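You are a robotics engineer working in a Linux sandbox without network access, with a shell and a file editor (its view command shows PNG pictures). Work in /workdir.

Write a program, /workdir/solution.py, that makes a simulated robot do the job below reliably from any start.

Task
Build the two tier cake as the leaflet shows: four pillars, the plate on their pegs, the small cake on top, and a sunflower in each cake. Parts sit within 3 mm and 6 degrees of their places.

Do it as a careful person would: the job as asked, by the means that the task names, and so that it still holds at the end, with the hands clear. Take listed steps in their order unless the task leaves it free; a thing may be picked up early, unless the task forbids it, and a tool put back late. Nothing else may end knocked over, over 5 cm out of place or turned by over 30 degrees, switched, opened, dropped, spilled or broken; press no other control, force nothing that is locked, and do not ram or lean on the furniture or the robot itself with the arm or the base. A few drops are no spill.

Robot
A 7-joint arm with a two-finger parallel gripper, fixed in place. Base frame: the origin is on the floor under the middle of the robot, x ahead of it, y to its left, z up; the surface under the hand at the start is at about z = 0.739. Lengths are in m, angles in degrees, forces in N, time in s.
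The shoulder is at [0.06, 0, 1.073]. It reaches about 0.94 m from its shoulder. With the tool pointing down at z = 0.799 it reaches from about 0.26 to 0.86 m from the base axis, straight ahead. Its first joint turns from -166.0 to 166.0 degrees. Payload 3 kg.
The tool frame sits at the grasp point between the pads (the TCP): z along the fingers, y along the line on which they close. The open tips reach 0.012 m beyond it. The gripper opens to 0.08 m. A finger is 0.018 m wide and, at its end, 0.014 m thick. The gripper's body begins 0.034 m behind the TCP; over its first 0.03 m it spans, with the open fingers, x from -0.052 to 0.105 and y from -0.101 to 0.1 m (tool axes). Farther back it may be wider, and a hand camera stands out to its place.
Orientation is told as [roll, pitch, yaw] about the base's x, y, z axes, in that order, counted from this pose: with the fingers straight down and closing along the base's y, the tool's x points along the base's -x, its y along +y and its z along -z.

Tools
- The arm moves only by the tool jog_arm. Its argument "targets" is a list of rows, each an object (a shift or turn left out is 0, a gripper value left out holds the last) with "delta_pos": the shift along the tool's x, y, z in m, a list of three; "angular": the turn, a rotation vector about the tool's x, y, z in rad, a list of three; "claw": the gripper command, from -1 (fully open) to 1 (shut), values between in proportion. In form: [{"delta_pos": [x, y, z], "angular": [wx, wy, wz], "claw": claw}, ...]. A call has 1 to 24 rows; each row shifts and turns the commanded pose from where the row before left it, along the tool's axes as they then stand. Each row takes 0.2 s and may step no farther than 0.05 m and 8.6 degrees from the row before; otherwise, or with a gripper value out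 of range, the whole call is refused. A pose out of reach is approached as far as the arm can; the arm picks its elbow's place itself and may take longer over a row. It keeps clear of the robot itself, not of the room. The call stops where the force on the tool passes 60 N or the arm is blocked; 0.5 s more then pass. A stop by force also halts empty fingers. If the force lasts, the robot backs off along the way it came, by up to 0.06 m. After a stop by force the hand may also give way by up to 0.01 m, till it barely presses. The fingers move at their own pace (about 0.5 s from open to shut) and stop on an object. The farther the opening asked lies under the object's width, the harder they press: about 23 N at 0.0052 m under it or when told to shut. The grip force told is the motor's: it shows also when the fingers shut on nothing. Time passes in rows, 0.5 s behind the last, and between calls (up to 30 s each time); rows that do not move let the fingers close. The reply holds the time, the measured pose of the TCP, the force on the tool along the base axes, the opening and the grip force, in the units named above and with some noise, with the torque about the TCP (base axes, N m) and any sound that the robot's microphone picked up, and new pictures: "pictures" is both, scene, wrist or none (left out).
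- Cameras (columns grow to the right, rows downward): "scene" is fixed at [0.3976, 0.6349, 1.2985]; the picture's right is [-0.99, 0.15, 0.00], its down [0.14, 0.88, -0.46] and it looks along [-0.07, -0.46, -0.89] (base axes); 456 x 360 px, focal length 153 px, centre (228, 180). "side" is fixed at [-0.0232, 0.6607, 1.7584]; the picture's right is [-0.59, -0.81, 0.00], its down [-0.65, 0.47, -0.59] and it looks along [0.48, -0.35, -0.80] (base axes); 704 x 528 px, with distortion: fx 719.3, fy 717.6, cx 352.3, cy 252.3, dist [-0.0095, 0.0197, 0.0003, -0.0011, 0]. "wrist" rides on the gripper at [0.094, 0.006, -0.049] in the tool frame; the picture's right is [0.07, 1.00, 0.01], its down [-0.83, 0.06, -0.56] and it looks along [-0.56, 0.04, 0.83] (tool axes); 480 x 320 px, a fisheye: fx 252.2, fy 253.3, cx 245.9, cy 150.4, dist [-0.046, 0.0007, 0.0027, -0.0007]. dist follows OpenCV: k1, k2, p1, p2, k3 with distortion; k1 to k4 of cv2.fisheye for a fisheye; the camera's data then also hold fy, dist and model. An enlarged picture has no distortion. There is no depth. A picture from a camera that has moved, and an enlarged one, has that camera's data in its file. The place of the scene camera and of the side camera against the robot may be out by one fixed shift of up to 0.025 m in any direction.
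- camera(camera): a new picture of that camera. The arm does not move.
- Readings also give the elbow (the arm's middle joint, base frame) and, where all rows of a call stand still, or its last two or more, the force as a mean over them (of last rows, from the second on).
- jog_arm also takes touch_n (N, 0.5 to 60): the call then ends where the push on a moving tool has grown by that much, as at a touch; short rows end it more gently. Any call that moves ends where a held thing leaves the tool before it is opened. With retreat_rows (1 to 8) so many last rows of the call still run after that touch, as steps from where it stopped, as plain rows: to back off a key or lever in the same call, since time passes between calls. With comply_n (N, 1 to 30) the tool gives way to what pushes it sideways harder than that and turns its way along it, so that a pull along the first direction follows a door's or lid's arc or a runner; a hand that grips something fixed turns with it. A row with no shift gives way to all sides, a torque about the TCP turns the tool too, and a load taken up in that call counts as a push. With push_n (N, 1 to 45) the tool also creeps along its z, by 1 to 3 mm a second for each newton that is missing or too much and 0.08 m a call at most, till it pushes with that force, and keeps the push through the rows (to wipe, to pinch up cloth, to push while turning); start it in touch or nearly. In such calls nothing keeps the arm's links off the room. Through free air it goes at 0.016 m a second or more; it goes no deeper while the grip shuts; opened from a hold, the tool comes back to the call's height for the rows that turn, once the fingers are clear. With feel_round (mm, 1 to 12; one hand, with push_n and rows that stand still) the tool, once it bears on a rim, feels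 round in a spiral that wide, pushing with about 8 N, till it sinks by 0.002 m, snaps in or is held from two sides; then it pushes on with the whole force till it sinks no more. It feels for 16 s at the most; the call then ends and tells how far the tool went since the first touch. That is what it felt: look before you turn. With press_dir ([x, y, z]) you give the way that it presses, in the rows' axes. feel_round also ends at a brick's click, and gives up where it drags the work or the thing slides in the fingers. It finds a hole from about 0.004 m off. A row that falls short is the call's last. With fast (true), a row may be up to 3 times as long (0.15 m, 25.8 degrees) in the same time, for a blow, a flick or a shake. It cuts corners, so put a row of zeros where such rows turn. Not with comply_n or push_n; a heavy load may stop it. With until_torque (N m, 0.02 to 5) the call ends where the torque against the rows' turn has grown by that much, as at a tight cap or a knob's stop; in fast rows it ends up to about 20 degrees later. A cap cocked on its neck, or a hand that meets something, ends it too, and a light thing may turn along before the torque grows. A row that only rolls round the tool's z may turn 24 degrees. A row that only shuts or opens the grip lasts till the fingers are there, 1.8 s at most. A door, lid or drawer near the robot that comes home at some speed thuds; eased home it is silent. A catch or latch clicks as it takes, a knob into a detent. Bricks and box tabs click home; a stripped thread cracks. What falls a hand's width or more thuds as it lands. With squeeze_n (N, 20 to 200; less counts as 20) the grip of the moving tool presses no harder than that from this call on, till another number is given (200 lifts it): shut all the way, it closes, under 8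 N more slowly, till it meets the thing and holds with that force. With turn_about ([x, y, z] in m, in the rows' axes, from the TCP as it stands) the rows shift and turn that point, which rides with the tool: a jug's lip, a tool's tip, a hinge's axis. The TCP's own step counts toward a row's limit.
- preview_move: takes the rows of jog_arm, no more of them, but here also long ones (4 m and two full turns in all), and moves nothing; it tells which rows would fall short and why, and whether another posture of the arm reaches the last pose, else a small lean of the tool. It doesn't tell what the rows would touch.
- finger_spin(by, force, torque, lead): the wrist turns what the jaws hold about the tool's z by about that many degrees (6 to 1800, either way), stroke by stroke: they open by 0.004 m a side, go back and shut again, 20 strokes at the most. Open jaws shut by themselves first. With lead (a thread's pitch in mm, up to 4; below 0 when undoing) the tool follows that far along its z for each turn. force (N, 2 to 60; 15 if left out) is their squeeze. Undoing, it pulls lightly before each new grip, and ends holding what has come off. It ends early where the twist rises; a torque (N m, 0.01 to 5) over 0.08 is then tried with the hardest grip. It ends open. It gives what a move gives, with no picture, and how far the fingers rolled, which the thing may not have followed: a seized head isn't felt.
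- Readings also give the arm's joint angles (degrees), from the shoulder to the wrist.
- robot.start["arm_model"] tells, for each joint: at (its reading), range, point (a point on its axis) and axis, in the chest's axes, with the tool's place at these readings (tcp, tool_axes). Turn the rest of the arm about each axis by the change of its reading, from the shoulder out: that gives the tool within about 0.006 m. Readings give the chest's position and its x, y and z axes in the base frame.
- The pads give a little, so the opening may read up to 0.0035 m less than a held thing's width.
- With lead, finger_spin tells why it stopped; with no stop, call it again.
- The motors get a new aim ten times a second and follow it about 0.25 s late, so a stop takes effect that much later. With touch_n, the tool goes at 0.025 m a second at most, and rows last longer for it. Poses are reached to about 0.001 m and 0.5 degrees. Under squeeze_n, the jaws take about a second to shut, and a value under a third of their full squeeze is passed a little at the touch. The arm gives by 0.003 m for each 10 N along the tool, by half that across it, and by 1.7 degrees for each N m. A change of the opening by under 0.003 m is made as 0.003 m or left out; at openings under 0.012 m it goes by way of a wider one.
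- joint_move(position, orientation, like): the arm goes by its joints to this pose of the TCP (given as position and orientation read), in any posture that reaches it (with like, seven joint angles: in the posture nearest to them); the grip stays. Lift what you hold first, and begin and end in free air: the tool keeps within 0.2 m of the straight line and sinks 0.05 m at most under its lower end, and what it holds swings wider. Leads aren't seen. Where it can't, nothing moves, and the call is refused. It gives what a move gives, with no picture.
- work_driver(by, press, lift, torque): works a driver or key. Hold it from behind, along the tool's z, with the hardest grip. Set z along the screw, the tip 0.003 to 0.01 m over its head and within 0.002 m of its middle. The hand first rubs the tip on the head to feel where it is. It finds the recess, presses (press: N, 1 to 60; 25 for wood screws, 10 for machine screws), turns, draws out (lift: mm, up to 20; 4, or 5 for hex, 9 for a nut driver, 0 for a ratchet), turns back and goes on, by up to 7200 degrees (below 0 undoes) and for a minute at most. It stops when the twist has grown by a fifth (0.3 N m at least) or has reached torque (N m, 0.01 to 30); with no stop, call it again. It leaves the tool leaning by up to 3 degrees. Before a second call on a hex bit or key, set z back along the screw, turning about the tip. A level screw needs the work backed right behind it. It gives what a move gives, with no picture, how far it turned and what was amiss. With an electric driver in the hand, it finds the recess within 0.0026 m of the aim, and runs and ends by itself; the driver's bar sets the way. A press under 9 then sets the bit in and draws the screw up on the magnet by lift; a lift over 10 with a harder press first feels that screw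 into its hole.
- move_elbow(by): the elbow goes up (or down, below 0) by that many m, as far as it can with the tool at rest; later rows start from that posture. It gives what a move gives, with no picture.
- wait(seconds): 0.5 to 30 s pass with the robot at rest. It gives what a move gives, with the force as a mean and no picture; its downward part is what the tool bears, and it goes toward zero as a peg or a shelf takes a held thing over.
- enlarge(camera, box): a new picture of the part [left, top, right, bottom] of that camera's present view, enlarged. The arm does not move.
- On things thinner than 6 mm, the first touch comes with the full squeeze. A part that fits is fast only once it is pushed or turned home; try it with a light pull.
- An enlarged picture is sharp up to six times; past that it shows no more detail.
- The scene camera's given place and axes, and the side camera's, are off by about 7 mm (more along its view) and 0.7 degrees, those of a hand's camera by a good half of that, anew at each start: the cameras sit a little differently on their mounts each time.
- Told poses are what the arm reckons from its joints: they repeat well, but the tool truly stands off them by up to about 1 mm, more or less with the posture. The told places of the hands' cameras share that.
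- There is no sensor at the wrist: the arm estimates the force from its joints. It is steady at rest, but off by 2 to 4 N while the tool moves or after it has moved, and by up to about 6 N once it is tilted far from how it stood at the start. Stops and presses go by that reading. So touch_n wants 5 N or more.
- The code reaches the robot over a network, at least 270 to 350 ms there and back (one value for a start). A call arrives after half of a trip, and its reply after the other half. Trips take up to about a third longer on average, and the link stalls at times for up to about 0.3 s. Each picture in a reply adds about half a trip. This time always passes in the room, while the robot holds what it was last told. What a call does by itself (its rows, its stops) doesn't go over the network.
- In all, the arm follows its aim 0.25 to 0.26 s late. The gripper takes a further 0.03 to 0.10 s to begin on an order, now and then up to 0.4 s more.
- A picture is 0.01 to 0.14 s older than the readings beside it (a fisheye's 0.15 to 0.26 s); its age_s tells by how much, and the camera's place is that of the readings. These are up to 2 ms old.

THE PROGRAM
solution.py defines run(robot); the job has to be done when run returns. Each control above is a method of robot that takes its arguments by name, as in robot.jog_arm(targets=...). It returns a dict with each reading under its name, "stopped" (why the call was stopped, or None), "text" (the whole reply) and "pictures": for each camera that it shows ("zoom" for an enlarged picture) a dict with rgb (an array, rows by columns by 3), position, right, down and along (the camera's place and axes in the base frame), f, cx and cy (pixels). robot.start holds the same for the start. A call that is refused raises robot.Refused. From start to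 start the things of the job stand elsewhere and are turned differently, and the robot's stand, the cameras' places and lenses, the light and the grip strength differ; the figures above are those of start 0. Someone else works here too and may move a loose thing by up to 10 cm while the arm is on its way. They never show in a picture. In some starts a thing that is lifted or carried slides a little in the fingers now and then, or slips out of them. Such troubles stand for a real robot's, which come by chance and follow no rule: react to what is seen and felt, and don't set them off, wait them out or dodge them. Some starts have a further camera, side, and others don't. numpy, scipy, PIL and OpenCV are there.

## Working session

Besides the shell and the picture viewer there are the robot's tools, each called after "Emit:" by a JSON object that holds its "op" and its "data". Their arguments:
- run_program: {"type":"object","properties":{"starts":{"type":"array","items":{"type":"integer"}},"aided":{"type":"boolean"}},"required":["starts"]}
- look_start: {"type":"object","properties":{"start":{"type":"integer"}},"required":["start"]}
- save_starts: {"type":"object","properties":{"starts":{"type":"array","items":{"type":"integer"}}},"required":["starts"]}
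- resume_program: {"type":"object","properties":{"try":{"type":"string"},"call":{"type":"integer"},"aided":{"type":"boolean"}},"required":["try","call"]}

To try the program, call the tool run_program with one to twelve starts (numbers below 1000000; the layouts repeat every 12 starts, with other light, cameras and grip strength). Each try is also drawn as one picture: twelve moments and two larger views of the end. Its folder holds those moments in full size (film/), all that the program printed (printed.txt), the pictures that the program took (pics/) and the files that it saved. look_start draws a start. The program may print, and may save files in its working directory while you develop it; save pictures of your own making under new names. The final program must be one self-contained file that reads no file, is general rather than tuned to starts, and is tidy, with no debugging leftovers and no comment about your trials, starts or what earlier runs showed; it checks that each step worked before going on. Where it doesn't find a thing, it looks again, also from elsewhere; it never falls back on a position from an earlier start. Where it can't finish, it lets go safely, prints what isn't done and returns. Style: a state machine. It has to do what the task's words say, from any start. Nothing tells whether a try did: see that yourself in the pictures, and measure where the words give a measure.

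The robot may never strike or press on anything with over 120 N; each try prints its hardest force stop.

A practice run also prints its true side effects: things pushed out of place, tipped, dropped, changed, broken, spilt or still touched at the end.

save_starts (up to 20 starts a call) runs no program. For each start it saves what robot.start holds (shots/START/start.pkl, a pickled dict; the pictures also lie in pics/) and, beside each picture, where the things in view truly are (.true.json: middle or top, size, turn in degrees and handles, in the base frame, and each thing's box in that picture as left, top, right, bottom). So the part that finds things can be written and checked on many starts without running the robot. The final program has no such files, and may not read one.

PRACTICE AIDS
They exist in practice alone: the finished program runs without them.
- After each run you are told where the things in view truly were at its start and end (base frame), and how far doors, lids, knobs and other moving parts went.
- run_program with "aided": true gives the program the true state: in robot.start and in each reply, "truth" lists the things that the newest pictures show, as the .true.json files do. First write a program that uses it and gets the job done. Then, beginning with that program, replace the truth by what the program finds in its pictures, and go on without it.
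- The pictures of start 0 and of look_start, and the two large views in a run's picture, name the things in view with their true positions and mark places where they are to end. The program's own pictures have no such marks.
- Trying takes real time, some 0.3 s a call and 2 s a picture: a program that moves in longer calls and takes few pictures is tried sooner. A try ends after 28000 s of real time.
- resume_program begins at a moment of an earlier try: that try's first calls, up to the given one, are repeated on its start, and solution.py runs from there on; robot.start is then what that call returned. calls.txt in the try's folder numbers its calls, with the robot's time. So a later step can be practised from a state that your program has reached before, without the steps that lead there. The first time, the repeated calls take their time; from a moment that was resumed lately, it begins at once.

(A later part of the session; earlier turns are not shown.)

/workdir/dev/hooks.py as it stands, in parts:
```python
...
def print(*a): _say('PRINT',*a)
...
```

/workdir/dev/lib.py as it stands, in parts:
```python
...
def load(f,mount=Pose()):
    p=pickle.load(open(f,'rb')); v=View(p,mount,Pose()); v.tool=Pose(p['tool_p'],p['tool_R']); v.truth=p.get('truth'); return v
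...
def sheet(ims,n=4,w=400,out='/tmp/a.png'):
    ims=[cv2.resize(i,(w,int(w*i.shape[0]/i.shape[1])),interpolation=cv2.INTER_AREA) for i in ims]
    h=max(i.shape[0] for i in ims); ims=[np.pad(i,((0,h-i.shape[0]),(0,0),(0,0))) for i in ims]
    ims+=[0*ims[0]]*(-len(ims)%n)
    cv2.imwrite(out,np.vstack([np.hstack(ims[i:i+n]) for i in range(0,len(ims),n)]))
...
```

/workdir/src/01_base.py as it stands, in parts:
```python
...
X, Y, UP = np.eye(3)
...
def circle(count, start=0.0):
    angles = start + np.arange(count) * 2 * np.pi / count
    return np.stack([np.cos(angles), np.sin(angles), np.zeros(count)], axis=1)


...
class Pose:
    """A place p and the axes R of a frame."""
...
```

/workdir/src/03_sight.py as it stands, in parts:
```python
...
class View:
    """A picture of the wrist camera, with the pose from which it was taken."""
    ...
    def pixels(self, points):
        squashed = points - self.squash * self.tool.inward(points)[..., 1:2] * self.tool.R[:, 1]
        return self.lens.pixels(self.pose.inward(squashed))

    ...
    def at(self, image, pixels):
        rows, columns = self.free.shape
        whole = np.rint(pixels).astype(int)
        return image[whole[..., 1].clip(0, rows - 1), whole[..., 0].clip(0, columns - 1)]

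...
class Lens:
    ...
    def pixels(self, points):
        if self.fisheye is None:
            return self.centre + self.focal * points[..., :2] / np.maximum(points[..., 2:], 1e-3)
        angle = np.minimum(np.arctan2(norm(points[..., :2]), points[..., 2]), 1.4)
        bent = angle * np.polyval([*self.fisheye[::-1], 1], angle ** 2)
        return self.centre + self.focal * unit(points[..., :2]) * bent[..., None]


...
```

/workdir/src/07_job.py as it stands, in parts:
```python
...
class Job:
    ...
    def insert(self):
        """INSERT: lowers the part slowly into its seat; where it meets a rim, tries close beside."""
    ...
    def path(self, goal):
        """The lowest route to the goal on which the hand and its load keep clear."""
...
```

```bash
cd /workdir && cat src/07_job.py
```

```text
# -------------------------------------------------------------------------------- state machine

class Job:
    """Each state is a method that returns the next state; a Trouble leads to RECOVER."""
    TRIES = 8          # troubles allowed for one step
    GOOD = 0.5         # the least quality of a fit that is believed
    HOVER = 0.075      # how far over its seat a part is brought
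    CLEAR = 0.31       # at this height over the table the hand passes over everything

    def __init__(self, robot):
        self.robot = robot
        self.arm = Arm(robot)
        self.eye = Eye(robot, self.arm)
        self.table, self.scale = 0.739, 1.0
        self.cake = None      # the top of the large cake's tube, with x toward a socket
        self.chart = None
        self.spots = {}       # kind -> rough poses of the loose parts
        self.built = {}       # step -> the part's pose on the large cake
        self.part = None      # the pose of the part to be picked
        self.grip = None      # the tool pose at which it was picked
        self.held = None      # the pose of the held part in the tool frame
        self.turn = 0.0       # how far round its seat the held part goes down
        self.lost = []        # where the part was when it left the hand
        self.troubles = 0

    def run(self):
        state = self.survey
        while state:
            try:
                state = state()
            except (Trouble, self.robot.Refused) as trouble:
                print(f"{state.__name__}: {trouble}")
                self.troubles += 1
                state = self.recover if self.troubles <= self.TRIES and self.step else self.finish

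    @property
    def step(self):
        return next((step for step in STEPS if step not in self.built), None)

    @property
    def kind(self):
        return self.step.kind

    # ----- states

    def survey(self):
        """SURVEY: looks round until the large cake shows."""
        views, start = [], bearing(np.array(self.robot.start["position"]))
        for turn in (0, 28, 56, -28, 84, -56, 112, -84):
            self.travel(from_stance(min(start + turn * DEG, 108 * DEG), 0.38, self.table + 0.38))
            views.append(self.eye.look())
            self.chart = Chart(views, self.table, self.scale)
            for spot in self.chart.large_cakes() if len(views) > 2 else ():
                if self.find_large_cake(spot):
                    return self.calibrate
        raise Trouble("the large cake is not in sight")

    def calibrate(self):
        """CALIBRATE: views the sockets from many sides, for the cake's pose and the camera's own."""
        views = []
        for twist, roll, pitch, aside, height in (
                (0, 0, 0, 0.12, 0.17), (-75, 0, 0, 0, 0.11), (0, 24, 0, 0, 0.12), (0, 0, 0, -0.11, 0.15),
                (0, 0, 24, 0, 0.13), (0, -24, 0, 0, 0.12), (90, 0, 0, 0, 0.1), (170, 0, 0, 0, 0.11),
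                (80, 0, 0, 0.1, 0.2)):
            attitude = yaw(bearing(self.cake.p) + twist * DEG) @ rotation(np.array([roll, pitch, 0]) * DEG)
            self.travel(Pose(self.cake.p + attitude @ (0.02, aside, height), attitude @ FINGERS_DOWN))
            views.append(self.eye.look(self.cake.outward(0.08 * circle(12)), 0.005))
            found, self.scale, self.eye.mount = calibrate(views, self.cake, self.scale, self.eye.mount)
            self.cake = found.pose
            if agreement([trace for trace in found.traces if trace.view is views[-1]]) < self.GOOD:
                raise Trouble("the views of the large cake do not agree")
        outward = bearing(self.cake.p)
        self.cake = Pose(self.cake.p, yaw(outward + wrap(self.cake.heading - outward, np.pi / 2)))
        self.table = self.cake.p[2] - LARGE_CAKE_HEIGHT * self.scale
        return self.sweep

    def sweep(self):
        """SWEEP: charts the table and the loose parts; from elsewhere after each trouble."""
        radius, count = ((0.38, 6), (0.38, 6), (0.48, 7), (0.32, 8))[self.troubles % 4]
        turns = bearing(self.cake.p) + (np.arange(count) - (count - 1) / 2) * 22 * DEG
        if bearing(self.arm.pose.p) > bearing(self.cake.p) + 10 * DEG:
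            turns = turns[::-1]
        views = []
        for turn in turns - max(0, turns.max() - 108 * DEG):
            self.travel(from_stance(turn, radius, self.table + 0.38))
            views.append(self.eye.look())
        self.chart = Chart(views, self.table, self.scale)
        if self.troubles and not any(map(self.find_large_cake, self.chart.large_cakes() + [self.cake.p])):
            print("the top of the large cake does not show as it should")
        self.spots = {kind: [Pose(point - kind.middle * self.scale * UP) for point in points]
                      for kind, points in zip((FLOWER, PILLAR, PLATE, SMALL_CAKE),
                                              self.chart.loose_parts(self.cake.p))}
        return self.find

    def find(self):
        """FIND: looks at the likely spots, one by one, until the next part shows at one."""
        while self.lost or self.spots[self.kind]:
            self.part = self.inspect((self.lost or self.spots[self.kind]).pop(0))
            if self.part and not any(self.sits(step, self.part, 10 * MM) for step in self.built):
                if self.sits(self.step, self.part, 2 * MM):
                    self.turn = self.part.heading - self.cake.heading
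                    return self.verify
                return self.pick
        raise Trouble(f"no {self.kind.name} is in sight")

    def pick(self):
        """PICK: looks once more from just above the part, grips it and lifts it clear."""
        kind, arm = self.kind, self.arm
        grip = self.choose_grip()
        arm.set_gap(self.opening)
        self.travel(self.before(grip))
        view = self.eye.look(kind.hull(self.part, self.scale), 0.008)
        found = fit(kind.shape, self.scale, [self.part], [view], [1.5, 1.5, 0.03, 0.3, 0.3, 1], 6,
                    self.middle(self.part))
        if found.quality < 0.8 * self.GOOD or norm(found.pose.p - self.part.p) > 5 * MM:
            raise Trouble(f"the {kind.name} is no longer where it was")
        self.grip = found.pose @ self.part.inverse() @ grip
        self.expect(arm.slide(self.grip, 0.015, touch_n=9))
        arm.settle(self.grip, within=0.7 * MM)
        arm.close_on(kind.width * self.scale - kind.pinch, kind.force)
        if not arm.holds():
            raise Trouble(f"the fingers did not meet the {kind.name}")
        self.held = arm.pose.inverse() @ found.pose
        self.expect(arm.slide(arm.pose.shifted(0.05 * UP), 0.03))
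        return self.carry

    def carry(self):
        """CARRY: brings the part over its seat, and sees that the cake is still there."""
        self.check_grip()
        self.turn = self.choose_turn()
        self.check_cake(self.seated(self.HOVER))
        self.travel(self.seated(self.HOVER))
        self.check_grip()
        return self.insert

    def insert(self):
        """INSERT: lowers the part slowly into its seat; where it meets a rim, tries close beside."""
        arm, depth, short = self.arm, self.step.depth * self.scale, -self.kind.press * self.scale
        self.expect(arm.slide(self.seated(depth + 12 * MM), 0.04))
        self.check_grip()
        for beside in (np.zeros(3), *(1.8 * MM * circle(6))):
            mouth = self.seated(depth + 2 * MM).shifted(beside)
            arm.slide(mouth, 0.01, touch_n=9)
            arm.settle(mouth, self.held.p)
            arm.slide(self.seated(short).shifted(beside), 0.005, touch_n=7)
            self.check_grip()
            left = (arm.pose @ self.held).p[2] - self.seat().p[2] - max(short, 0)
            if left < 0.55 * depth:
                return self.release
        raise Trouble(f"the {self.kind.name} does not go home")

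    def release(self):
        """RELEASE: opens and draws the hand back."""
        self.let_go()
        return self.verify

    def verify(self):
        """VERIFY: measures the part in its seat, and where the cake now stands."""
        step, views = self.step, self.top_views()
        found = fit(step.kind.shape, self.scale, [self.seat()], views, [2, 2, 5, 3, 3, 3], 8)
        self.cake = self.locate_cake([self.cake], views, 8) or self.cake
        if found.quality < self.GOOD or not self.sits(step, found.pose, 2.8 * MM):
            raise Trouble(f"the {step.kind.name} does not sit in its place")
        self.built[step] = Pose(step.seat * self.scale, yaw(found.pose.heading - self.cake.heading))
        self.troubles, self.lost = 0, []
        print(f"done: {step.name}")
        return self.find if self.step else self.finish

    def recover(self):
        """RECOVER: backs off; tries once more with a part that is still held, or takes stock anew."""
        if self.held and self.arm.holds():
            self.arm.slide(self.arm.pose.shifted(0.04 * UP), 0.02)
            return self.carry if self.troubles % 2 else self.put_back
        self.let_go()
        if self.spots:
            return self.sweep
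        self.cake, self.scale, self.eye.mount = None, 1.0, Pose()
        return self.survey

    def put_back(self):
        """PUT BACK: sets the held part down where it was picked."""
        self.travel(self.grip.shifted(0.06 * UP))
        self.arm.slide(self.grip, 0.008, touch_n=7)
        self.let_go()
        return self.sweep

    def finish(self):
        """FINISH: takes the empty hand away, and tells what is left undone."""
        with suppress(Trouble, self.robot.Refused):
            if self.held and self.arm.holds():
                self.put_back()
        with suppress(Trouble, self.robot.Refused):
            if self.step:
                self.let_go()
            self.travel(from_stance(bearing(self.arm.pose.p), 0.36, self.table + 0.42))
        undone = [step.name for step in STEPS if step not in self.built]
        print("not done: " + ", ".join(undone) if undone else "the cake is built")

    # ----- seeing

    def middle(self, part):
        return Pose(part.outward(self.kind.middle * self.scale * UP))

    def landmarks(self):
        """The outlines that show on top of what is built so far, the middle one first."""
        shapes = {step: placed(step.kind.shape, Pose(step.seat, pose.R)) for step, pose in self.built.items()}
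        return shapes.get(PLATE_STEP) or sum(
            (shapes.get(step) or placed(SOCKET if step.kind is PILLAR else TUBE, Pose(step.seat * (1, 1, 0)))
             for step in LOWER_STEPS), ())

    def locate_cake(self, guesses, views, within, rise=0.03):
        """The pose of the large cake by its landmarks, or None; rise is how unsure its height is."""
        found = fit(self.landmarks(), self.scale, guesses, views, [20, 20, rise, 0.03, 0.03, 5], within)
        return Pose(found.pose.p, yaw(found.pose.heading)) if found.quality > self.GOOD else None

    def find_large_cake(self, spot):
        """Looks down on the large cake at a rough spot; tells whether its pose was found."""
        top = np.r_[spot[:2], self.table + LARGE_CAKE_HEIGHT * self.scale]
        self.travel(from_stance(bearing(top), reach(top) + 0.04, self.table + self.CLEAR))
        view = self.eye.look(top + 0.12 * circle(12))
        top = fit(self.landmarks()[:1], self.scale, [Pose(top)], [view], [50, 50] + [0.03] * 4, 45).pose.p
        heading, shares = (self.cake.heading, [0]) if self.cake else (0, [-0.08, -0.04, 0, 0.04, 0.08])
        guesses = [Pose(top + share * (top - view.pose.p), yaw(heading + angle * DEG))
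                   for share in shares for angle in range(-45, 45, 3)]
        found = self.locate_cake(guesses, [view], 3, 0.03 if self.cake else 20)
        self.cake = found or self.cake
        return found is not None

    def top_views(self):
        """Two views of all that stands on the large cake, from either side."""
        top = np.r_[self.cake.p[:2], self.seat().p[2] + self.kind.height * self.scale]
        points = np.vstack([self.kind.hull(self.seat(), self.scale), self.cake.outward(0.08 * circle(12))])
        views = []
        for side in self.sides(top):
            self.travel(from_stance(bearing(top) + side * 0.06 / reach(top), reach(top), top[2] + 0.12))
            views.append(self.eye.look(points, 0.008))
        return views

    def sides(self, point):
        """Left and right of a point, the nearer side first."""
        return (-1, 1) if bearing(self.arm.pose.p) < bearing(point) else (1, -1)

    def inspect(self, spot):
        """The pose of the loose part near a rough one, or None."""
        kind, views, middle = self.kind, [], self.middle(spot)
        upright = middle.shifted(-kind.middle * self.scale * UP)
        around = norm(kind.hull(upright, self.scale) - middle.p).max()
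        for side in self.sides(middle.p):
            radius = np.clip(reach(middle.p) - 0.08, 0.36, 0.7)
            angle = min(bearing(middle.p), 110 * DEG - 0.12 / radius) + side * 0.12 / radius
            self.travel(from_stance(angle, radius, self.table + self.CLEAR))
            views.append(self.eye.look(middle.p[None], around + 0.025))
        tilted = [nudged(upright, middle, np.r_[0, 0, 0, tilt * way])
                  for tilt in kind.tilts for way in circle(min(36, 4 + tilt // 2))]
        fits = []
        for guesses in ([upright], tilted):
            pose = fit(kind.round_shape, self.scale, guesses, views, [20, 20, 20, 8, 8, 5], 24, middle).pose
            if kind.marks:
                pose = turned_to_marks(pose, self.scale, views, *kind.marks)
            fits.append(fit(kind.shape, self.scale, [pose], views, [5, 5, 5, 5, 5, 2], 1, middle))
            if fits[-1].quality > 0.8:
                break
        found = max(fits, key=lambda one: one.quality)
        return found.pose if found.quality > self.GOOD else None

    def check_grip(self):
        """Sees that the part is still held, and measures how it sits in the fingers."""
        kind, arm = self.kind, self.arm
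        view = self.eye.look(kind.hull(arm.pose @ self.held, self.scale), 0.006)
        pads = view.tool @ Pose(8 * MM * UP)
        sight = pads @ Pose(R=rotation(swing(X, unit(pads.inward(view.pose.p)))))
        squash = 1 - (arm.gap + arm.PAD_GIVE * arm.squeeze) / (kind.width * self.scale)
        fits = []
        for view.squash in squash + np.linspace(-0.03, 0.03, 7) if kind.soft else [0.0]:
            fits.append(fit(kind.shape, self.scale, [view.tool @ self.held], [view],
                            [1 if kind.large else 0.01, 1.5, 1.5, 2, 3, 2], 7, sight))
        found = min(fits, key=lambda one: one.error)
        if found.quality < 0.8 * self.GOOD or not arm.holds():
            raise Trouble(f"the {kind.name} is not in the hand as it was")
        self.held = view.tool.inverse() @ found.pose

    def check_cake(self, near):
        """Looks past the held part at the cake, from a tool pose as near the given one as will do."""
        points = self.cake.outward(np.vstack([solid.hull() for solid in self.landmarks()]) * self.scale)
        held = self.kind.hull(self.held, self.scale)
        free = np.zeros(self.eye.lens.size[::-1], np.uint8)
        free[5:230, 20:-20] = 1
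        cv2.fillConvexPoly(free, cv2.convexHull(self.eye.pixels(Pose(), held).astype(np.int32)), 0)

        def merit(shift):
            tool = near.shifted(shift)
            if not 0.33 < reach(tool.p) < reach(near.p) + 0.05 or strain(tool) > strain(near) + 0.5:
                return -np.inf
            pixels = self.eye.pixels(tool, points).astype(int).clip(0, self.eye.lens.size - 1)
            return min(free[pixels[:, 1], pixels[:, 0]].mean(), 0.55) - norm(shift)

        self.travel(near.shifted(max(lattice((-0.2, -0.2, 0), (0.2, 0.2, 0.15), 0.051), key=merit)))
        view = self.eye.look(points, 0.005)
        view.screen(view.tool.outward(held))
        if CAKE_STEP in self.built:
            view.screen(SMALL_CAKE.hull(self.cake @ self.built[CAKE_STEP], self.scale))
        found = self.locate_cake([self.cake], [view], 8)
        if found is None:
            raise Trouble("the large cake is no longer where it was")
        if norm(found.p - self.cake.p) > 2 * MM:   # less is within the error of one slanted view
            self.cake = found

    # ----- planning and moving

    @property
    def opening(self):
        return self.kind.width * self.scale + self.kind.slack

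    def seat(self, turn=None):
        return self.cake @ Pose(self.step.seat * self.scale, yaw(self.turn if turn is None else turn))

    def sits(self, step, pose, within):
        return norm(self.cake.inward(pose.p) - step.seat * self.scale) < within and pose.tilt < 5.5 * DEG

    def seated(self, above=0.0):
        """The tool pose that holds the part so far above its seat."""
        return (self.seat() @ self.held.inverse()).shifted(above * UP)

    @staticmethod
    def before(tool):
        """Where the hand stands before it reaches in, and after it has let go."""
        return tool @ Pose(0.07 * unit((UP - tool.axis) @ tool.R * (1, 0, 1)))

    def terrain(self):
        hulls = [kind.hull(spot, self.scale) for kind, spots in self.spots.items() for spot in spots]
        if self.cake:
            hulls += [self.cake.outward(LARGE_CAKE_BODY.hull() * self.scale)]
            hulls += [step.kind.hull(self.cake @ pose, self.scale) for step, pose in self.built.items()]
        return Terrain(self.chart, hulls)

    def turns(self, held, terrain):
        """The ways round in which a part held so can be seated, as (cost, turn), the best first."""
        options = []
        for turn in np.linspace(0, 2 * np.pi, self.kind.turns, endpoint=False):
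            tool = self.seat(turn) @ held.inverse()
            options.append((strain(tool) + terrain.crowding(tool, self.opening), turn))
        return sorted(options)

    def choose_grip(self):
        terrain = self.terrain()
        options = [(strain(tool) + terrain.crowding(tool, self.opening) + 3 * lean ** 2 + lean, tool)
                   for tool, lean in grips(self.kind, self.part, self.scale, self.table)]
        options = [(cost + 0.5 * self.turns(tool.inverse() @ self.part, terrain)[0][0], tool)
                   for cost, tool in sorted(options, key=lambda option: option[0])[:16]]
        for cost, tool in sorted(options, key=lambda option: option[0]):
            if cost < np.inf and self.arm.can_follow(self.path(self.before(tool)) + [tool]):
                return tool
        raise Trouble(f"the {self.kind.name} is out of reach")

    def choose_turn(self):
        for cost, turn in self.turns(self.held, self.terrain()):
            tool = self.seat(turn) @ self.held.inverse()
            if cost < np.inf and self.arm.can_follow(self.path(tool.shifted(self.HOVER * UP)) + [tool]):
                return turn
        raise Trouble(f"the {self.kind.name} cannot be seated as it is held")

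    def path(self, goal):
        """The lowest route to the goal on which the hand and its load keep clear."""
        start, stride = self.arm.pose, 0.022 if self.held else 0.045
        if self.chart is None:
            return route(start, goal, goal.p[2], stride)
        points = [HAND, *finger_hulls(self.arm.gap)]
        points = np.vstack(points + ([self.kind.hull(self.held, self.scale)] if self.held else []))
        terrain = self.terrain()
        ends = [(end.p, terrain.room(end.outward(points)) - 2 * MM) for end in (start, goal)]

        def clear(pose):
            wanted = min(0.025, *(room + 0.5 * max(0, norm((pose.p - p)[:2]) - 0.02) for p, room in ends))
            return terrain.room(pose.outward(points)) > wanted

        for height in (0, *np.arange(max(start.p[2], goal.p[2]), self.table + 0.42, 0.025)):
            path = route(start, goal, height, stride)
            if all(clear(pose) for a, b in zip(path, path[1:]) for pose in line(a, b, 0.02)):
                break
        return path

    def travel(self, goal):
        off = self.arm.pose.inverse() @ goal
        if norm(off.p) > 4 * MM or norm(rotation_vector(off.R)) > 1.5 * DEG:
            self.expect(self.arm.follow(self.path(goal)))
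            self.arm.raise_elbow()

    def let_go(self):
        """Opens the fingers and draws them back."""
        if self.held:
            self.lost, self.held = [self.arm.pose @ self.held], None
        self.arm.set_gap(max(self.opening, self.arm.gap))
        self.arm.rest()
        if self.arm.pose.p[2] < self.table + self.CLEAR:
            self.expect(self.arm.slide(self.before(self.arm.pose), 0.04))

    @staticmethod
    def expect(stopped):
        if stopped:
            raise Trouble(f"the arm was stopped: {stopped}")


def run(robot):
    Job(robot).run()
```

```bash
cd /workdir && cat mk mr dev/hooks.py dev/d3.py dev/t5.py tools/lg tools/chart.py tools/ed.py; ls runs | tail -20; ls dev tools
```

```text
#!/bin/bash
cd /workdir; cat src/*.py dev/hooks.py "$@" > solution.py; python -c "import solution"
#!/bin/bash
# mr run call [extra.py]: solution.py that resumes at a state of an earlier run
cd /workdir; python - $1 $2 <<'P'
import pickle,sys,zlib
b=zlib.compress(pickle.dumps(pickle.load(open(f'runs/{sys.argv[1]}/snap.pkl','rb'))[int(sys.argv[2])]))
open('/tmp/res.py','w').write(f'\n_START=lambda rec:_resume(rec,{b!r})\n')
P
shift 2; ./mk /tmp/res.py "$@"


# ======================= DEV HOOKS =======================
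import pickle as _pk, time as _time, traceback as _tb
np.set_printoptions(precision=2,suppress=True,linewidth=250)
_LOG=[]; _CLK=[0.]; _TRUTH={}
def _say(*a): _LOG.append('%6.1f '%_CLK[0]+' '.join(str(x) for x in a))
_print=print
def print(*a): _say('PRINT',*a)
class _Rec:
    def __init__(s,r): s.r=r; s.start=r.start; s.Refused=r.Refused; s.tape=[('start',None,s.strip(r.start))]; s.truth(r.start)
    def strip(s,r): return dict(r,pictures={k:{a:b for a,b in p.items() if a!='rgb'} for k,p in r.get('pictures',{}).items()})
    def truth(s,r):
        for t in r.get('truth') or []:
            L=_TRUTH.setdefault(t['name'],[]); c=np.array(t['centre'])
            if not any(norm(c-x)<.0016 for x in L):
                L.append(c)
                if _CLK[0]>0: _say('    true',t['name'],t['centre'],'yaw',t['yaw'],'tilt',t['tilt'],t['foot_top_z'])
    def __getattr__(s,n):
        def call(**k):
            r=getattr(s.r,n)(**k); s.tape.append((n,k,s.strip(r))); _CLK[0]=r.get('clock',_CLK[0])
            if 'position' in r:
                extra=[l for l in r['text'].split('\n') if l.split(':')[0] not in('clock','position','orientation','wrist_force','moment','finger_gap','gripper_force','joint angles','elbow','chest position','chest axes','mean force',"joints allow a turn about the tool's z of")]
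                _say(' #%d'%(len(s.tape)-1),n[:4],len(k.get('targets',[])),{a:b for a,b in k.items() if a not in('targets','position','orientation','like')} or '',r['position'],r['orientation'],'F',r['wrist_force'],'gap',r['finger_gap'],r['gripper_force'],(r['stopped'] or '')[:60],[e for e in extra if not e.startswith('stopped')] or '','j%d,%d'%(r['joint angles'][0],r['joint angles'][2]))
            elif n=='preview_move' and 'short' in r['text']: _say('  preview',r['text'][:200])
            s.truth(r); return r
        return call
def _report(F):
    d={}
    for t in F.traces: d.setdefault(t.solid.profile[0][0],[]).append(t)
    return f"q {F.quality:.2f} p {F.pose.p*1e3} tilt {swing(UP,F.pose.axis)[:2]/DEG} hd {F.pose.heading/DEG:.1f} "+' '.join(f"{k}:{agreement(v):.2f}/{sum(len(t.sure) for t in v)}" for k,v in d.items())
_fit=fit; _NF=[0]; _ONFIT=[]; _GF=[]
def fit(shape,scale,guesses,views,*a,**k):
    import sys
    F=_fit(shape,scale,guesses,views,*a,**k); _NF[0]+=1; who=sys._getframe(1).f_code.co_name
    if not views[0].squash: _say('  fit%d'%_NF[0],who,_report(F),'moved',(F.pose.p-guesses[0].p)*1e3)
    if who=='check_grip': _GF.append((F.error,_NF[0],views[0].squash,F.quality))
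    for f in _ONFIT: f(_NF[0],who,F,(shape,scale,guesses,views)+a,k)
    return F
def _wrap(name):
    f=getattr(Job,name)
    def g(s,*a,**k):
        if name!='check_grip':
            _say('STATE',name,s.step and s.step.name,'call',len(s.robot.tape)-1)
            if name in('find','carry','insert','release','pick','verify','recover'):
                d={k:v for k,v in s.__dict__.items() if k not in('robot','arm','eye','chart','spots','built','survey')}
                _SNAP[len(s.robot.tape)-1]=(name,_flat(d),_flat({k.name:v for k,v in s.spots.items()}),_flat({STEPS.index(k):v for k,v in s.built.items()}),_flat(s.eye.mount),_flat(s.eye.bracket),s.chart and s.chart.fixtures)
        r=f(s,*a,**k)
        if name=='calibrate': _say('  CAL',s.cake.p*1e3,s.cake.heading/DEG,'S %.4f'%s.scale,'table %.4f'%s.table,s.eye.mount.p*1e3,rotation_vector(s.eye.mount.R)/DEG)
        if name=='check_grip' and s.held: _say('  held',s.held.p*1e3,'axis',s.held.axis[:2]/DEG,'tcp in part',s.held.inverse().p*1e3/s.scale,'err %.2f fit%d sq %.3f q %.2f'%min(_GF),'%d/%d'%(_GF.index(min(_GF)),len(_GF))); _GF.clear()
        return r
    g.__name__=name; setattr(Job,name,g)
_SNAP={}
def _flat(x): return ('P',x.p,x.R) if isinstance(x,Pose) else {k:_flat(v) for k,v in x.items()} if isinstance(x,dict) else [_flat(v) for v in x] if isinstance(x,list) else x
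def _full(x): return Pose(x[1],x[2]) if isinstance(x,tuple) and len(x)==3 and isinstance(x[0],str) else {k:_full(v) for k,v in x.items()} if isinstance(x,dict) else [_full(v) for v in x] if isinstance(x,list) else x
for _n,_f in list(vars(Job).items()):
    if _n=='check_grip' or (callable(_f) and (_f.__doc__ or '').split(':')[0].isupper()): _wrap(_n)
def _resume(rec,blob):
    name,d,spots,built,mount,bracket,fix=_pk.loads(__import__('zlib').decompress(blob))
    rec.start=rec.wait(seconds=.5)
    j=Job(rec); j.__dict__.update(_full(d)); j.spots={k:_full(spots[k.name]) for k in(FLOWER,PILLAR,PLATE,SMALL_CAKE)}
    j.built={STEPS[k]:_full(v) for k,v in built.items()}; j.eye.mount=_full(mount); j.eye.bracket=_full(bracket)
    j.chart=Chart([],j.table,j.scale); j.chart.fixtures=fix; j.survey=getattr(j,name); return j
_START=Job
def run(robot):
    rec=_Rec(robot)
    try: _START(rec).run()
    except StopIteration: pass
    except Exception: _say('CRASH',_tb.format_exc())
    finally:
        if not hasattr(type(robot),'offline_tape'):
            open('log.txt','w').write('\n'.join(_LOG)+'\n'); _pk.dump(rec.tape,open('tape.pkl','wb')); _pk.dump(_SNAP,open('snap.pkl','wb'))
def _sweep(j):
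    """SWEEP: from truth"""
    for b in (-35,35):
        j.travel(from_stance(bearing(j.cake.p)+b*DEG,.38,j.table+.38)); j.eye.look()
    j.chart=Chart([],j.table,j.scale); j.spots={}
    for name,k in (('red velvet top tier',SMALL_CAKE),('white separator plate',PLATE),('white cake pillar',PILLAR),('sunflower pick',FLOWER)):
        j.spots[k]=[Pose(c-UP*k.height*j.scale/2+[.003,-.003,.002]) for c in sorted(_TRUTH[name],key=reach)]
    return j.find
Job.sweep=_sweep; _wrap('sweep')
import sys; sys.path.insert(0,'dev'); exec(open('dev/lib.py').read())
from replay import *
data={}
for s in range(48,60):
    def prep(m):
        def find(j): data[s]=([(dict(rgb=v.rgb.astype(np.uint8),position=v.pose.p,right=v.pose.R[:,0],down=v.pose.R[:,1],along=v.pose.R[:,2],f=v.lens.focal[0],fy=v.lens.focal[1],cx=v.lens.centre[0]+.5,cy=v.lens.centre[1]+.5,dist=v.lens.fisheye,model='fisheye'),v.free) for v in j.chart.views],j.table,j.scale,j.cake.p,dict(m._TRUTH)); raise StopIteration
        m.Job.find=find
    replay(f'runs/016_start{s}',None,None,prep)
pickle.dump(data,open('dev/sweeps.pkl','wb'))
sheet([data[s][0][k][0]['rgb'][...,::-1] for s,k in((53,1),(53,4),(52,1),(58,1),(59,3),(55,3))],3,520)
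T=pickle.load(open('runs/016_start49/tape.pkl','rb'))
for i,(n,k,r) in enumerate(T):
    if 'position' in r and (i>44 or i%5==0): print(i,r['position'],r['joint angles'],r['stopped'] or '')
T=pickle.load(open('runs/016_start48/tape.pkl','rb')); B=None
for i,(n,k,r) in enumerate(T):
    if 'position' in r: P=Pose(r['position'],Rotation.from_euler('xyz',r['orientation'],degrees=True).as_matrix()@FINGERS_DOWN)
    elif r['pictures']:
        p=list(r['pictures'].values())[0]; C=Pose(p['position'],np.array([p['right'],p['down'],p['along']]).T); B=B or P.inverse()@C
        d=(P@B).inverse()@C
        if i>50: print(i,d.p*1e3,rotation_vector(d.R)/DEG,p.get('age_s'))
#!/bin/bash
# lg run [from-pattern] [to-pattern]
sed -n "/${2:-CAL}/,/${3:-ZZZ}/p" /workdir/runs/$1/log.txt | sed -E "s/ wait 0 .* gap/ w/; s/stopped in row ([0-9]+): the held thing left.*/LEFT r\1/; s/stopped in row ([0-9]+): the force on the tool changed.*/TOUCH r\1/; s/\{'touch_n': ([0-9]+)\}/t\1/; s/ +j-?[0-9]+,-?[0-9]+$//; s/, / /g; s/  +/ /g; s/ jog_//" | awk '/ w /{printf " |%s %s",$4,$5; next}{printf "\n%s",substr($0,1,170)}END{print ""}'
# chart.py run ... : terrain and spots after the first sweep, with the current code
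import sys; sys.path.insert(0,'/workdir/dev'); exec(open('/workdir/dev/lib.py').read())
from replay import *
ims=[]
for D in sys.argv[1:]:
    def prep(m):
        def find(j):
            T=j.terrain(); im=cv2.applyColorMap(np.clip((T.grown[0]-j.table)/.15*255,0,255).astype(np.uint8),cv2.COLORMAP_VIRIDIS)
            for k,sp in j.spots.items():
                for i,p in enumerate(sp): c=j.chart.cells(p.p[None])[0]; cv2.putText(im,k.name[:2]+str(i),(int(c[1]),int(c[0])),0,.35,(255,255,255),1)
            for n,L in m._TRUTH.items():
                for c in j.chart.cells(np.array(L)): cv2.circle(im,(int(c[1]),int(c[0])),2,(0,0,255),-1)
            c=j.chart.cells(j.cake.p[None])[0]; im=np.pad(im,((200,200),(200,200),(0,0)))[c[0]:c[0]+400,c[1]:c[1]+400].copy()
            cv2.putText(im,D,(5,15),0,.5,(0,255,0),1); ims.append(im); raise StopIteration
        m.Job.find=find
    m=replay('/workdir/runs/'+D,None,current(),prep); print([l for l in m._LOG if 'CRASH' in l] or '',end='')
sheet(ims,min(4,len(ims)),400,'/tmp/b.png')
def sub(f,a,b):
    f='/workdir/'+f; s=open(f).read(); assert s.count(a)==1,(f,s.count(a),a[:60]); open(f,'w').write(s.replace(a,b))
def between(f,a,z,b):
    f='/workdir/'+f; s=open(f).read(); assert s.count(a)==1,(f,s.count(a),a[:60]); i=s.index(a); j=s.index(z,i+len(a)) if z else len(s); open(f,'w').write(s[:i]+b+s[j:])
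BASE,SHAPES,SIGHT,FIND,ARM,PLAN,JOB=['src/'+n+'.py' for n in '01_base 02_shapes 03_sight 04_find 05_arm 06_plan 07_job'.split()]
026_start3
026_start4
026_start6
026_start7
027_start2
028_start2
029_start2
030_start2
031_start60
031_start61
031_start62
031_start63
031_start64
031_start65
031_start66
031_start67
031_start68
031_start69
031_start70
031_start71
dev:
base.py
col.py
d1.py
d2.py
d3.py
d4.py
d5.py
d6.py
d7.py
d8.py
e1.py
e10.py
e2.py
e3.py
e4.py
e5.py
e6.py
e7.py
e8.py
e9.py
fit0.py
hooks.py
lib.py
prof.py
prof2.py
replay.py
sweeps.pkl
t1.py
t2.py
t3.py
t4.py
t5.py

tools:
chart.py
ed.py
lg
mont.py
show.py
summ.py
```

```bash
cd /workdir && cat dev/lib.py dev/replay.py tools/summ.py; python - <<'P'
import sys; sys.path.insert(0,'dev'); exec(open('dev/lib.py').read())
D=pickle.load(open('dev/sweeps.pkl','rb'))
for s in (53,54):
    print(s,D[s][1:4]); 
    for k,v in D[s][4].items(): print('  ',k,np.round(np.array(v)*1000).astype(int).tolist())
sheet([v[0]['rgb'][...,::-1] for s in (53,54) for v in D[s][0]],3,480)
P
```

```text
import glob, pickle, sys, time, os
for _f in sorted(glob.glob('/workdir/src/*.py')): exec(compile(open(_f).read(),_f,'exec'))
np.set_printoptions(precision=2,suppress=True,linewidth=200)
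def load(f,mount=Pose()):
    p=pickle.load(open(f,'rb')); v=View(p,mount,Pose()); v.tool=Pose(p['tool_p'],p['tool_R']); v.truth=p.get('truth'); return v
def draw(view,traces):
    im=view.rgb[...,::-1].astype(np.uint8).copy(); im[view.free==0]//=2
    for t in traces:
        if t.view is not view: continue
        for q,m,s in zip(t.pixels,t.misses,t.sure):
            cv2.circle(im,tuple(int(x) for x in np.round(q*16)),20,(255,0,255) if s>.5 and abs(m)<.6+t.solid.rough else (0,0,255) if s>.5 else (255,128,0),-1,cv2.LINE_AA,4)
    return im
def sheet(ims,n=4,w=400,out='/tmp/a.png'):
    ims=[cv2.resize(i,(w,int(w*i.shape[0]/i.shape[1])),interpolation=cv2.INTER_AREA) for i in ims]
    h=max(i.shape[0] for i in ims); ims=[np.pad(i,((0,h-i.shape[0]),(0,0),(0,0))) for i in ims]
    ims+=[0*ims[0]]*(-len(ims)%n)
    cv2.imwrite(out,np.vstack([np.hstack(ims[i:i+n]) for i in range(0,len(ims),n)]))
def report(F):
    d={}
    for t in F.traces: d.setdefault(t.solid.profile[0],[]).append(t)
    return f"q {F.quality:.2f} p {F.pose.p*1e3} tilt {swing(UP,F.pose.axis)[:2]/DEG} hd {F.pose.heading/DEG:.1f} "+' '.join(f"{k}:{agreement(v):.2f}/{np.median(np.concatenate([t.misses[t.sure>.5] for t in v]+[[0]])):.2f}" for k,v in d.items())
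def tune(F,S):
    d={}
    for t in F.traces: d.setdefault(t.solid.profile,[]).append(t)
    for prof,ts in d.items():
        A=[];b=[]
        pr=np.array(prof,float)
        for t in ts:
            fr=F.pose@Pose(t.solid.at.p*S,t.solid.at.R); k=t.sure>.6
            P=fr.inward(t.points[k])/S*1e3; N=t.normals[k]@fr.R; r=norm(P[:,:2]); nr=(N[:,:2]*P[:,:2]).sum(1)/r
            j=norm(np.c_[r,P[:,2]][:,None]-pr).argmin(1); a=np.zeros((len(r),len(pr),2)); a[np.arange(len(r)),j]=np.c_[nr,N[:,2]]
            A.append(a.reshape(len(r),2*len(pr))); b.append(t.misses[k]/S)
        A=np.vstack(A); b=np.concatenate(b); w=np.ones(len(b))
        for i in range(20):
            x=np.linalg.solve((A.T*w)@A+.3*np.eye(A.shape[1]),(A.T*w)@b); w=1/(1+((b-A@x)/(.2+ts[0].solid.rough))**2)
        print('   ',[(round(float(u),2),round(float(v),2),int(n)) for (u,v),n in zip(pr+x.reshape(-1,2),(A[:,::2]!=0).sum(0))],'mad %.2f'%np.median(abs(b-A@x)))
"""replay(folder, onfit, code=None): runs a try's program again on its recorded replies"""
import pickle, glob, cv2, sys, types, numpy as np
class Tape:
    offline_tape=True
    class Refused(Exception): pass
    def __init__(s,D):
        s.t=pickle.load(open(D+'/tape.pkl','rb')); s.i=0; s.start=s.t[0][2]
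        s.files=[f for f in sorted(glob.glob(D+'/pics/*.png')) if '/000_' not in f]; s.k=0; s.last=s.start
    def __getattr__(s,n):
        def call(**k):
            pic=n in('camera','enlarge')
            if s.i+1>=len(s.t): raise StopIteration
            if not pic and s.t[s.i+1][0]!=n: return s.last if n!='preview_move' else {'text':''}
            s.i+=1
            while pic and s.t[s.i][0] not in('camera','enlarge'):
                s.i+=1
                if s.i>=len(s.t): raise StopIteration
            r=s.t[s.i][2]
            if 'position' in r: s.last=r
            r=dict(r,pictures={a:dict(p) for a,p in r['pictures'].items()})
            for p in r['pictures'].values(): p['rgb']=cv2.imread(s.files[s.k])[...,::-1]; s.k+=1
            return r
        return call
def current(): return ''.join(open(f).read() for f in sorted(glob.glob('/workdir/src/*.py')))+open('/workdir/dev/hooks.py').read()
def module(code):
    m=types.ModuleType('sol'); sys.modules['sol']=m; exec(compile(code,'sol','exec'),m.__dict__); return m
def replay(D,onfit=None,code=None,prep=None):
    m=module(code or open(D+'/solution.py').read())
    if onfit: m._ONFIT.append(onfit)
    if prep: prep(m)
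    m.run(Tape(D)); return m
import json,pickle,glob,os,sys
import numpy as np
ss=sorted([int(x) for x in os.listdir('shots')],key=lambda s:(s%12,s))
for s in ss:
    d=pickle.load(open(f'shots/{s}/start.pkl','rb'))
    seen={}
    for f in sorted(glob.glob(f'shots/{s}/pics/*.true.json')):
        for t in json.load(open(f))['things']:
            seen[(t['name'],tuple(t['centre']))]=t
    o=f"{s%12:2d} {s:3d} {'S' if 'side' in d['pictures'] else '-'} "
    for n in('large','sunfl','white sep','red v'):
        for t in sorted(seen.values(),key=lambda t:t['centre']):
            if t['name'].startswith(n):
                o+=f" {n[:3]} {t['centre'][0]:.3f},{t['centre'][1]:.3f}"+(f" T{t['tilt']}" if t['tilt'] else '')+(f" sz{t['size'][0]} y{t['yaw']:.0f}" if n=='large' else '')
    print(o)
53 (np.float64(0.7383656680435805), np.float64(0.9923705011432103), array([0.56, 0.16, 0.83]))
   large lemon ring cake [[560, 161, 785]]
   white cake pillar [[422, 411, 792], [470, 390, 792], [518, 369, 792], [566, 349, 792]]
   sunflower pick [[484, 630, 763], [686, 495, 763]]
   white separator plate [[608, -203, 756]]
   red velvet top tier [[374, -219, 795]]
   pillar block [[494, 380, 757]]
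   flower block [[524, 537, 757]]
   leaflet [[844, -107, 876]]
   round riser [[393, -210, 752]]
54 (np.float64(0.7350244381501464), np.float64(0.9958615555721049), array([0.44, 0.24, 0.83]))
   large lemon ring cake [[436, 236, 782]]
   white cake pillar [[415, 485, 789], [467, 491, 789], [519, 497, 789], [571, 502, 789]]
   sunflower pick [[400, 672, 760], [595, 670, 754]]
   white separator plate [[549, -29, 753]]
   red velvet top tier [[396, -114, 792]]
   pillar block [[493, 494, 753]]
   round riser [[382, -126, 749]]
   leaflet [[814, 5, 860]]
```

View /tmp/a.png

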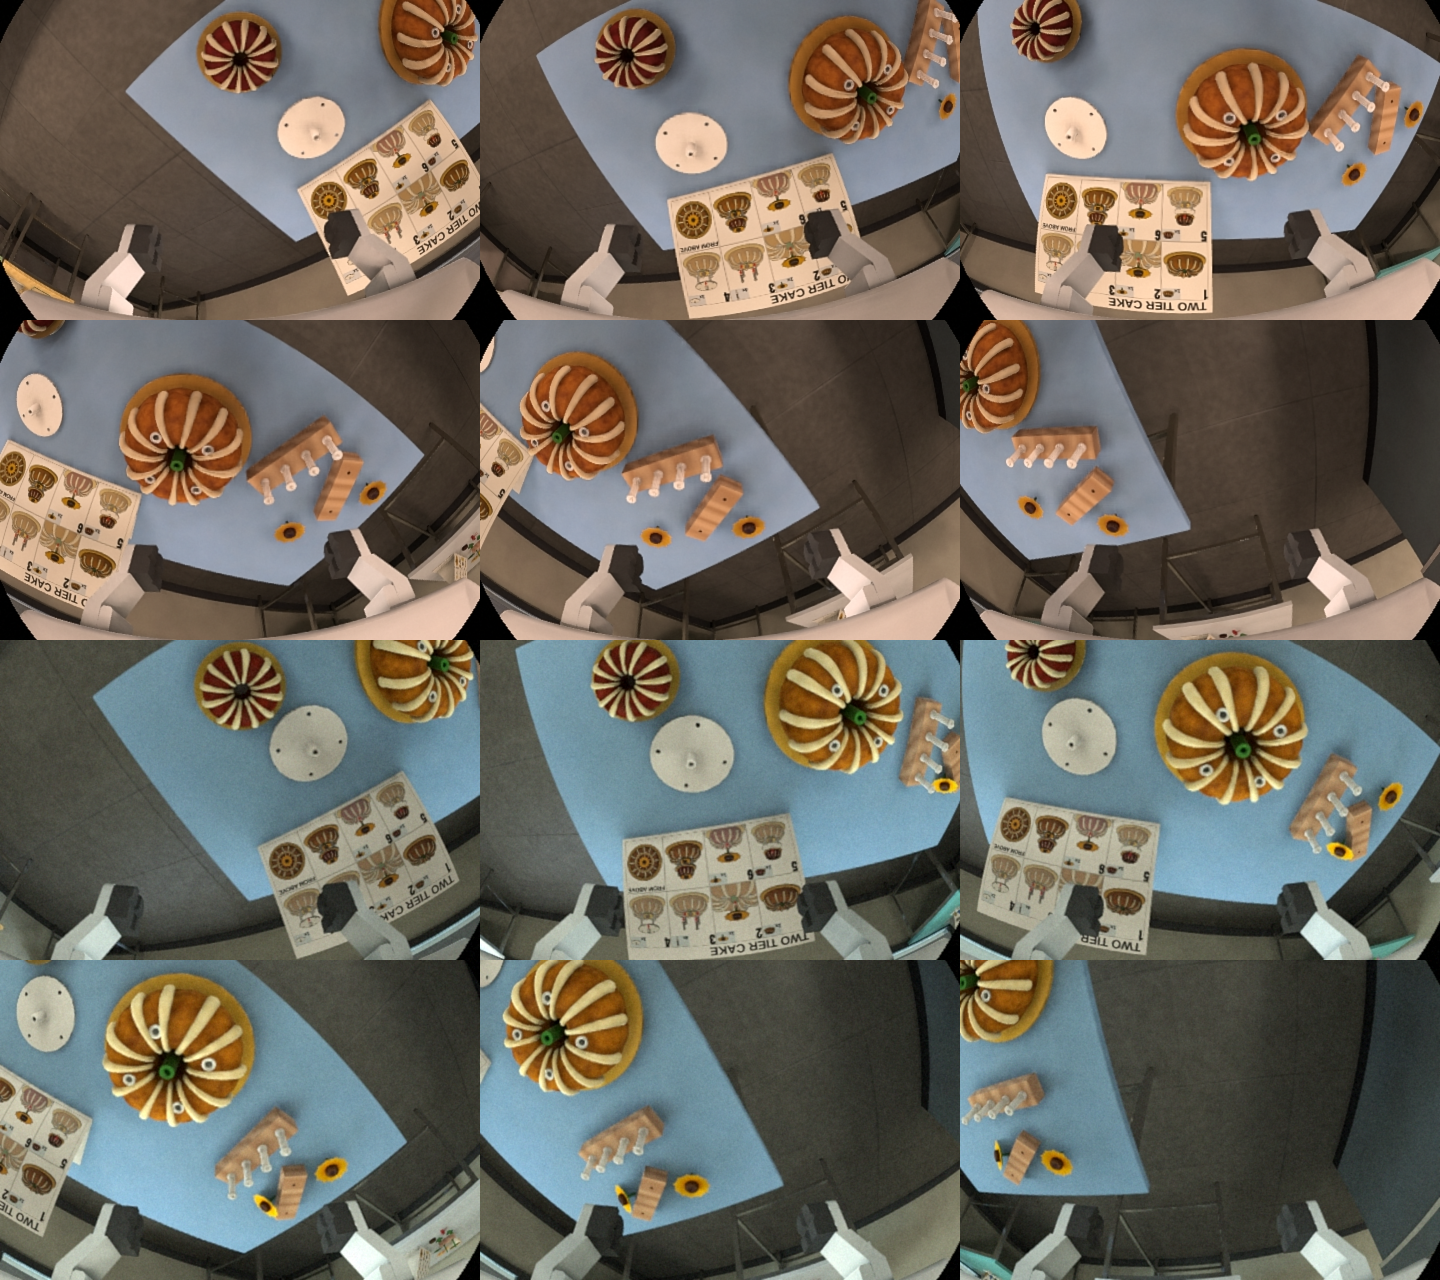

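```bash
cd /workdir && cat > dev/sw.py <<'P'
import sys; sys.path.insert(0,'/workdir/dev'); exec(open('/workdir/dev/lib.py').read())
D=pickle.load(open('/workdir/dev/sweeps.pkl','rb'))
def views(s):
    out=[]
    for p,free in D[s][0]:
        v=View(p,Pose(),Pose()); v.free=free; out.append(v)
    return out
P
python - <<'P'
exec(open('dev/sw.py').read())
def samp(V,pts,q=50):
    c=[]
    for v in V:
        px=v.pixels(pts); ok=v.at(v.free,px)>0
        c+=list(v.at(v.rgb,px)[ok])
    return np.percentile(c,q,axis=0)
def rat(c): return '%4.2f %4.2f (%3d)'%(c[0]/c[1],c[2]/c[1],c[1])
print('    plate            finger           body             table            pillar           wood             petal            heart')
for s in D:
    V=views(s); T=D[s][4]; tb=D[s][1]
    pl=T['white separator plate'][0]; c=samp(V,np.r_[pl[:2],tb+.006]+.04*circle(24))
    f=np.vstack([v.rgb[3:-3,3:-3][v.free[3:-3,3:-3]==0] for v in V]); g=f[:,1]; f=np.median(f[(g>np.percentile(g,60))&(f.max(1)<250)],axis=0)
    b=np.median(np.vstack([v.rgb[312:318,150:330].reshape(-1,3) for v in V]),axis=0)
    t=samp(V,np.r_[D[s][3][:2],tb]+.17*circle(48))
    p=samp(V,np.array([q+.04*UP for q in T['white cake pillar']]))
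    w=samp(V,T['pillar block'][0]+.018*UP+.005*circle(8))
    fl=samp(V,np.vstack([q+.017*UP+.028*circle(12) for q in T['sunflower pick']]))
    h=samp(V,np.vstack([q+.024*UP+.005*circle(12) for q in T['sunflower pick']]))
    print(s,' | '.join(rat(x) for x in(c,f,b,t,p,w,fl,h)))
P
```

```text
    plate            finger           body             table            pillar           wood             petal            heart
48 0.97 0.89 (125) | 0.88 1.01 (177) | 0.90 0.97 ( 39) | 0.89 1.04 (164) | 0.98 0.99 (226) | 1.13 0.72 (122) | 1.15 0.18 (133) | 1.25 0.83 ( 59)
49 0.95 0.89 (187) | 0.89 0.95 (195) | 0.93 0.82 (113) | 0.75 1.00 (157) | 0.94 0.89 (196) | 1.15 0.57 (131) | 1.17 0.05 (156) | 1.38 0.55 ( 47)
50 1.00 1.00 (254) | 0.89 1.00 (202) | 0.92 0.90 ( 79) | 0.74 1.04 (125) | 0.95 0.96 (241) | 1.10 0.68 (151) | 1.10 0.08 (182) | 1.26 0.78 ( 68)
51 0.99 0.94 (192) | 0.96 0.94 (180) | 0.99 0.92 (149) | 0.85 1.03 (116) | 1.01 0.92 (186) | 1.19 0.65 (114) | 1.21 0.09 (111) | 1.30 0.64 ( 40)
52 1.12 0.92 (139) | 1.08 0.98 (119) | 1.16 0.88 ( 77) | 0.95 1.25 (100) | 1.12 0.93 (141) | 1.47 0.59 ( 78) | 1.46 0.07 ( 95) | 1.80 0.60 ( 25)
53 1.19 0.85 (203) | 1.16 0.91 (172) | 1.21 0.80 (108) | 1.00 1.02 (120) | 1.20 0.87 (180) | 1.46 0.68 (124) | 1.54 0.27 (118) | 1.86 0.79 ( 33)
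54 1.01 0.88 (179) | 0.95 0.94 (179) | 1.00 0.82 ( 89) | 0.79 1.09 (139) | 0.99 0.89 (184) | 1.24 0.72 (137) | 1.35 0.17 (130) | 1.48 0.48 ( 55)
55 0.99 0.97 (219) | 0.95 1.02 (196) | 0.97 0.96 ( 67) | 0.87 1.07 (141) | 0.99 0.99 (203) | 1.19 0.61 (123) | 1.42 0.03 (133) | 1.46 0.71 ( 52)
56 0.96 0.98 (209) | 0.91 1.04 (198) | 0.95 0.88 (104) | 0.80 1.06 (163) | 0.95 0.99 (201) | 1.08 0.80 (160) | 1.22 0.04 (152) | 1.34 0.81 ( 47)
57 1.05 0.83 (190) | 0.98 0.94 (215) | 1.06 0.77 ( 97) | 0.99 0.99 (130) | 1.02 0.93 (227) | 1.21 0.64 (192) | 1.24 0.23 (187) | 1.42 0.78 ( 69)
58 1.05 0.84 (183) | 1.00 0.90 (185) | 1.04 0.82 ( 79) | 0.88 0.93 (123) | 1.05 0.90 (238) | 1.33 0.58 (125) | 1.46 0.11 (114) | 1.51 0.73 ( 41)
59 0.97 0.94 (178) | 0.93 1.01 (150) | 0.95 0.93 ( 57) | 0.89 1.08 ( 97) | 0.98 0.96 (208) | 1.05 0.88 (138) | 1.37 0.22 (112) | 1.34 0.83 ( 43)
```

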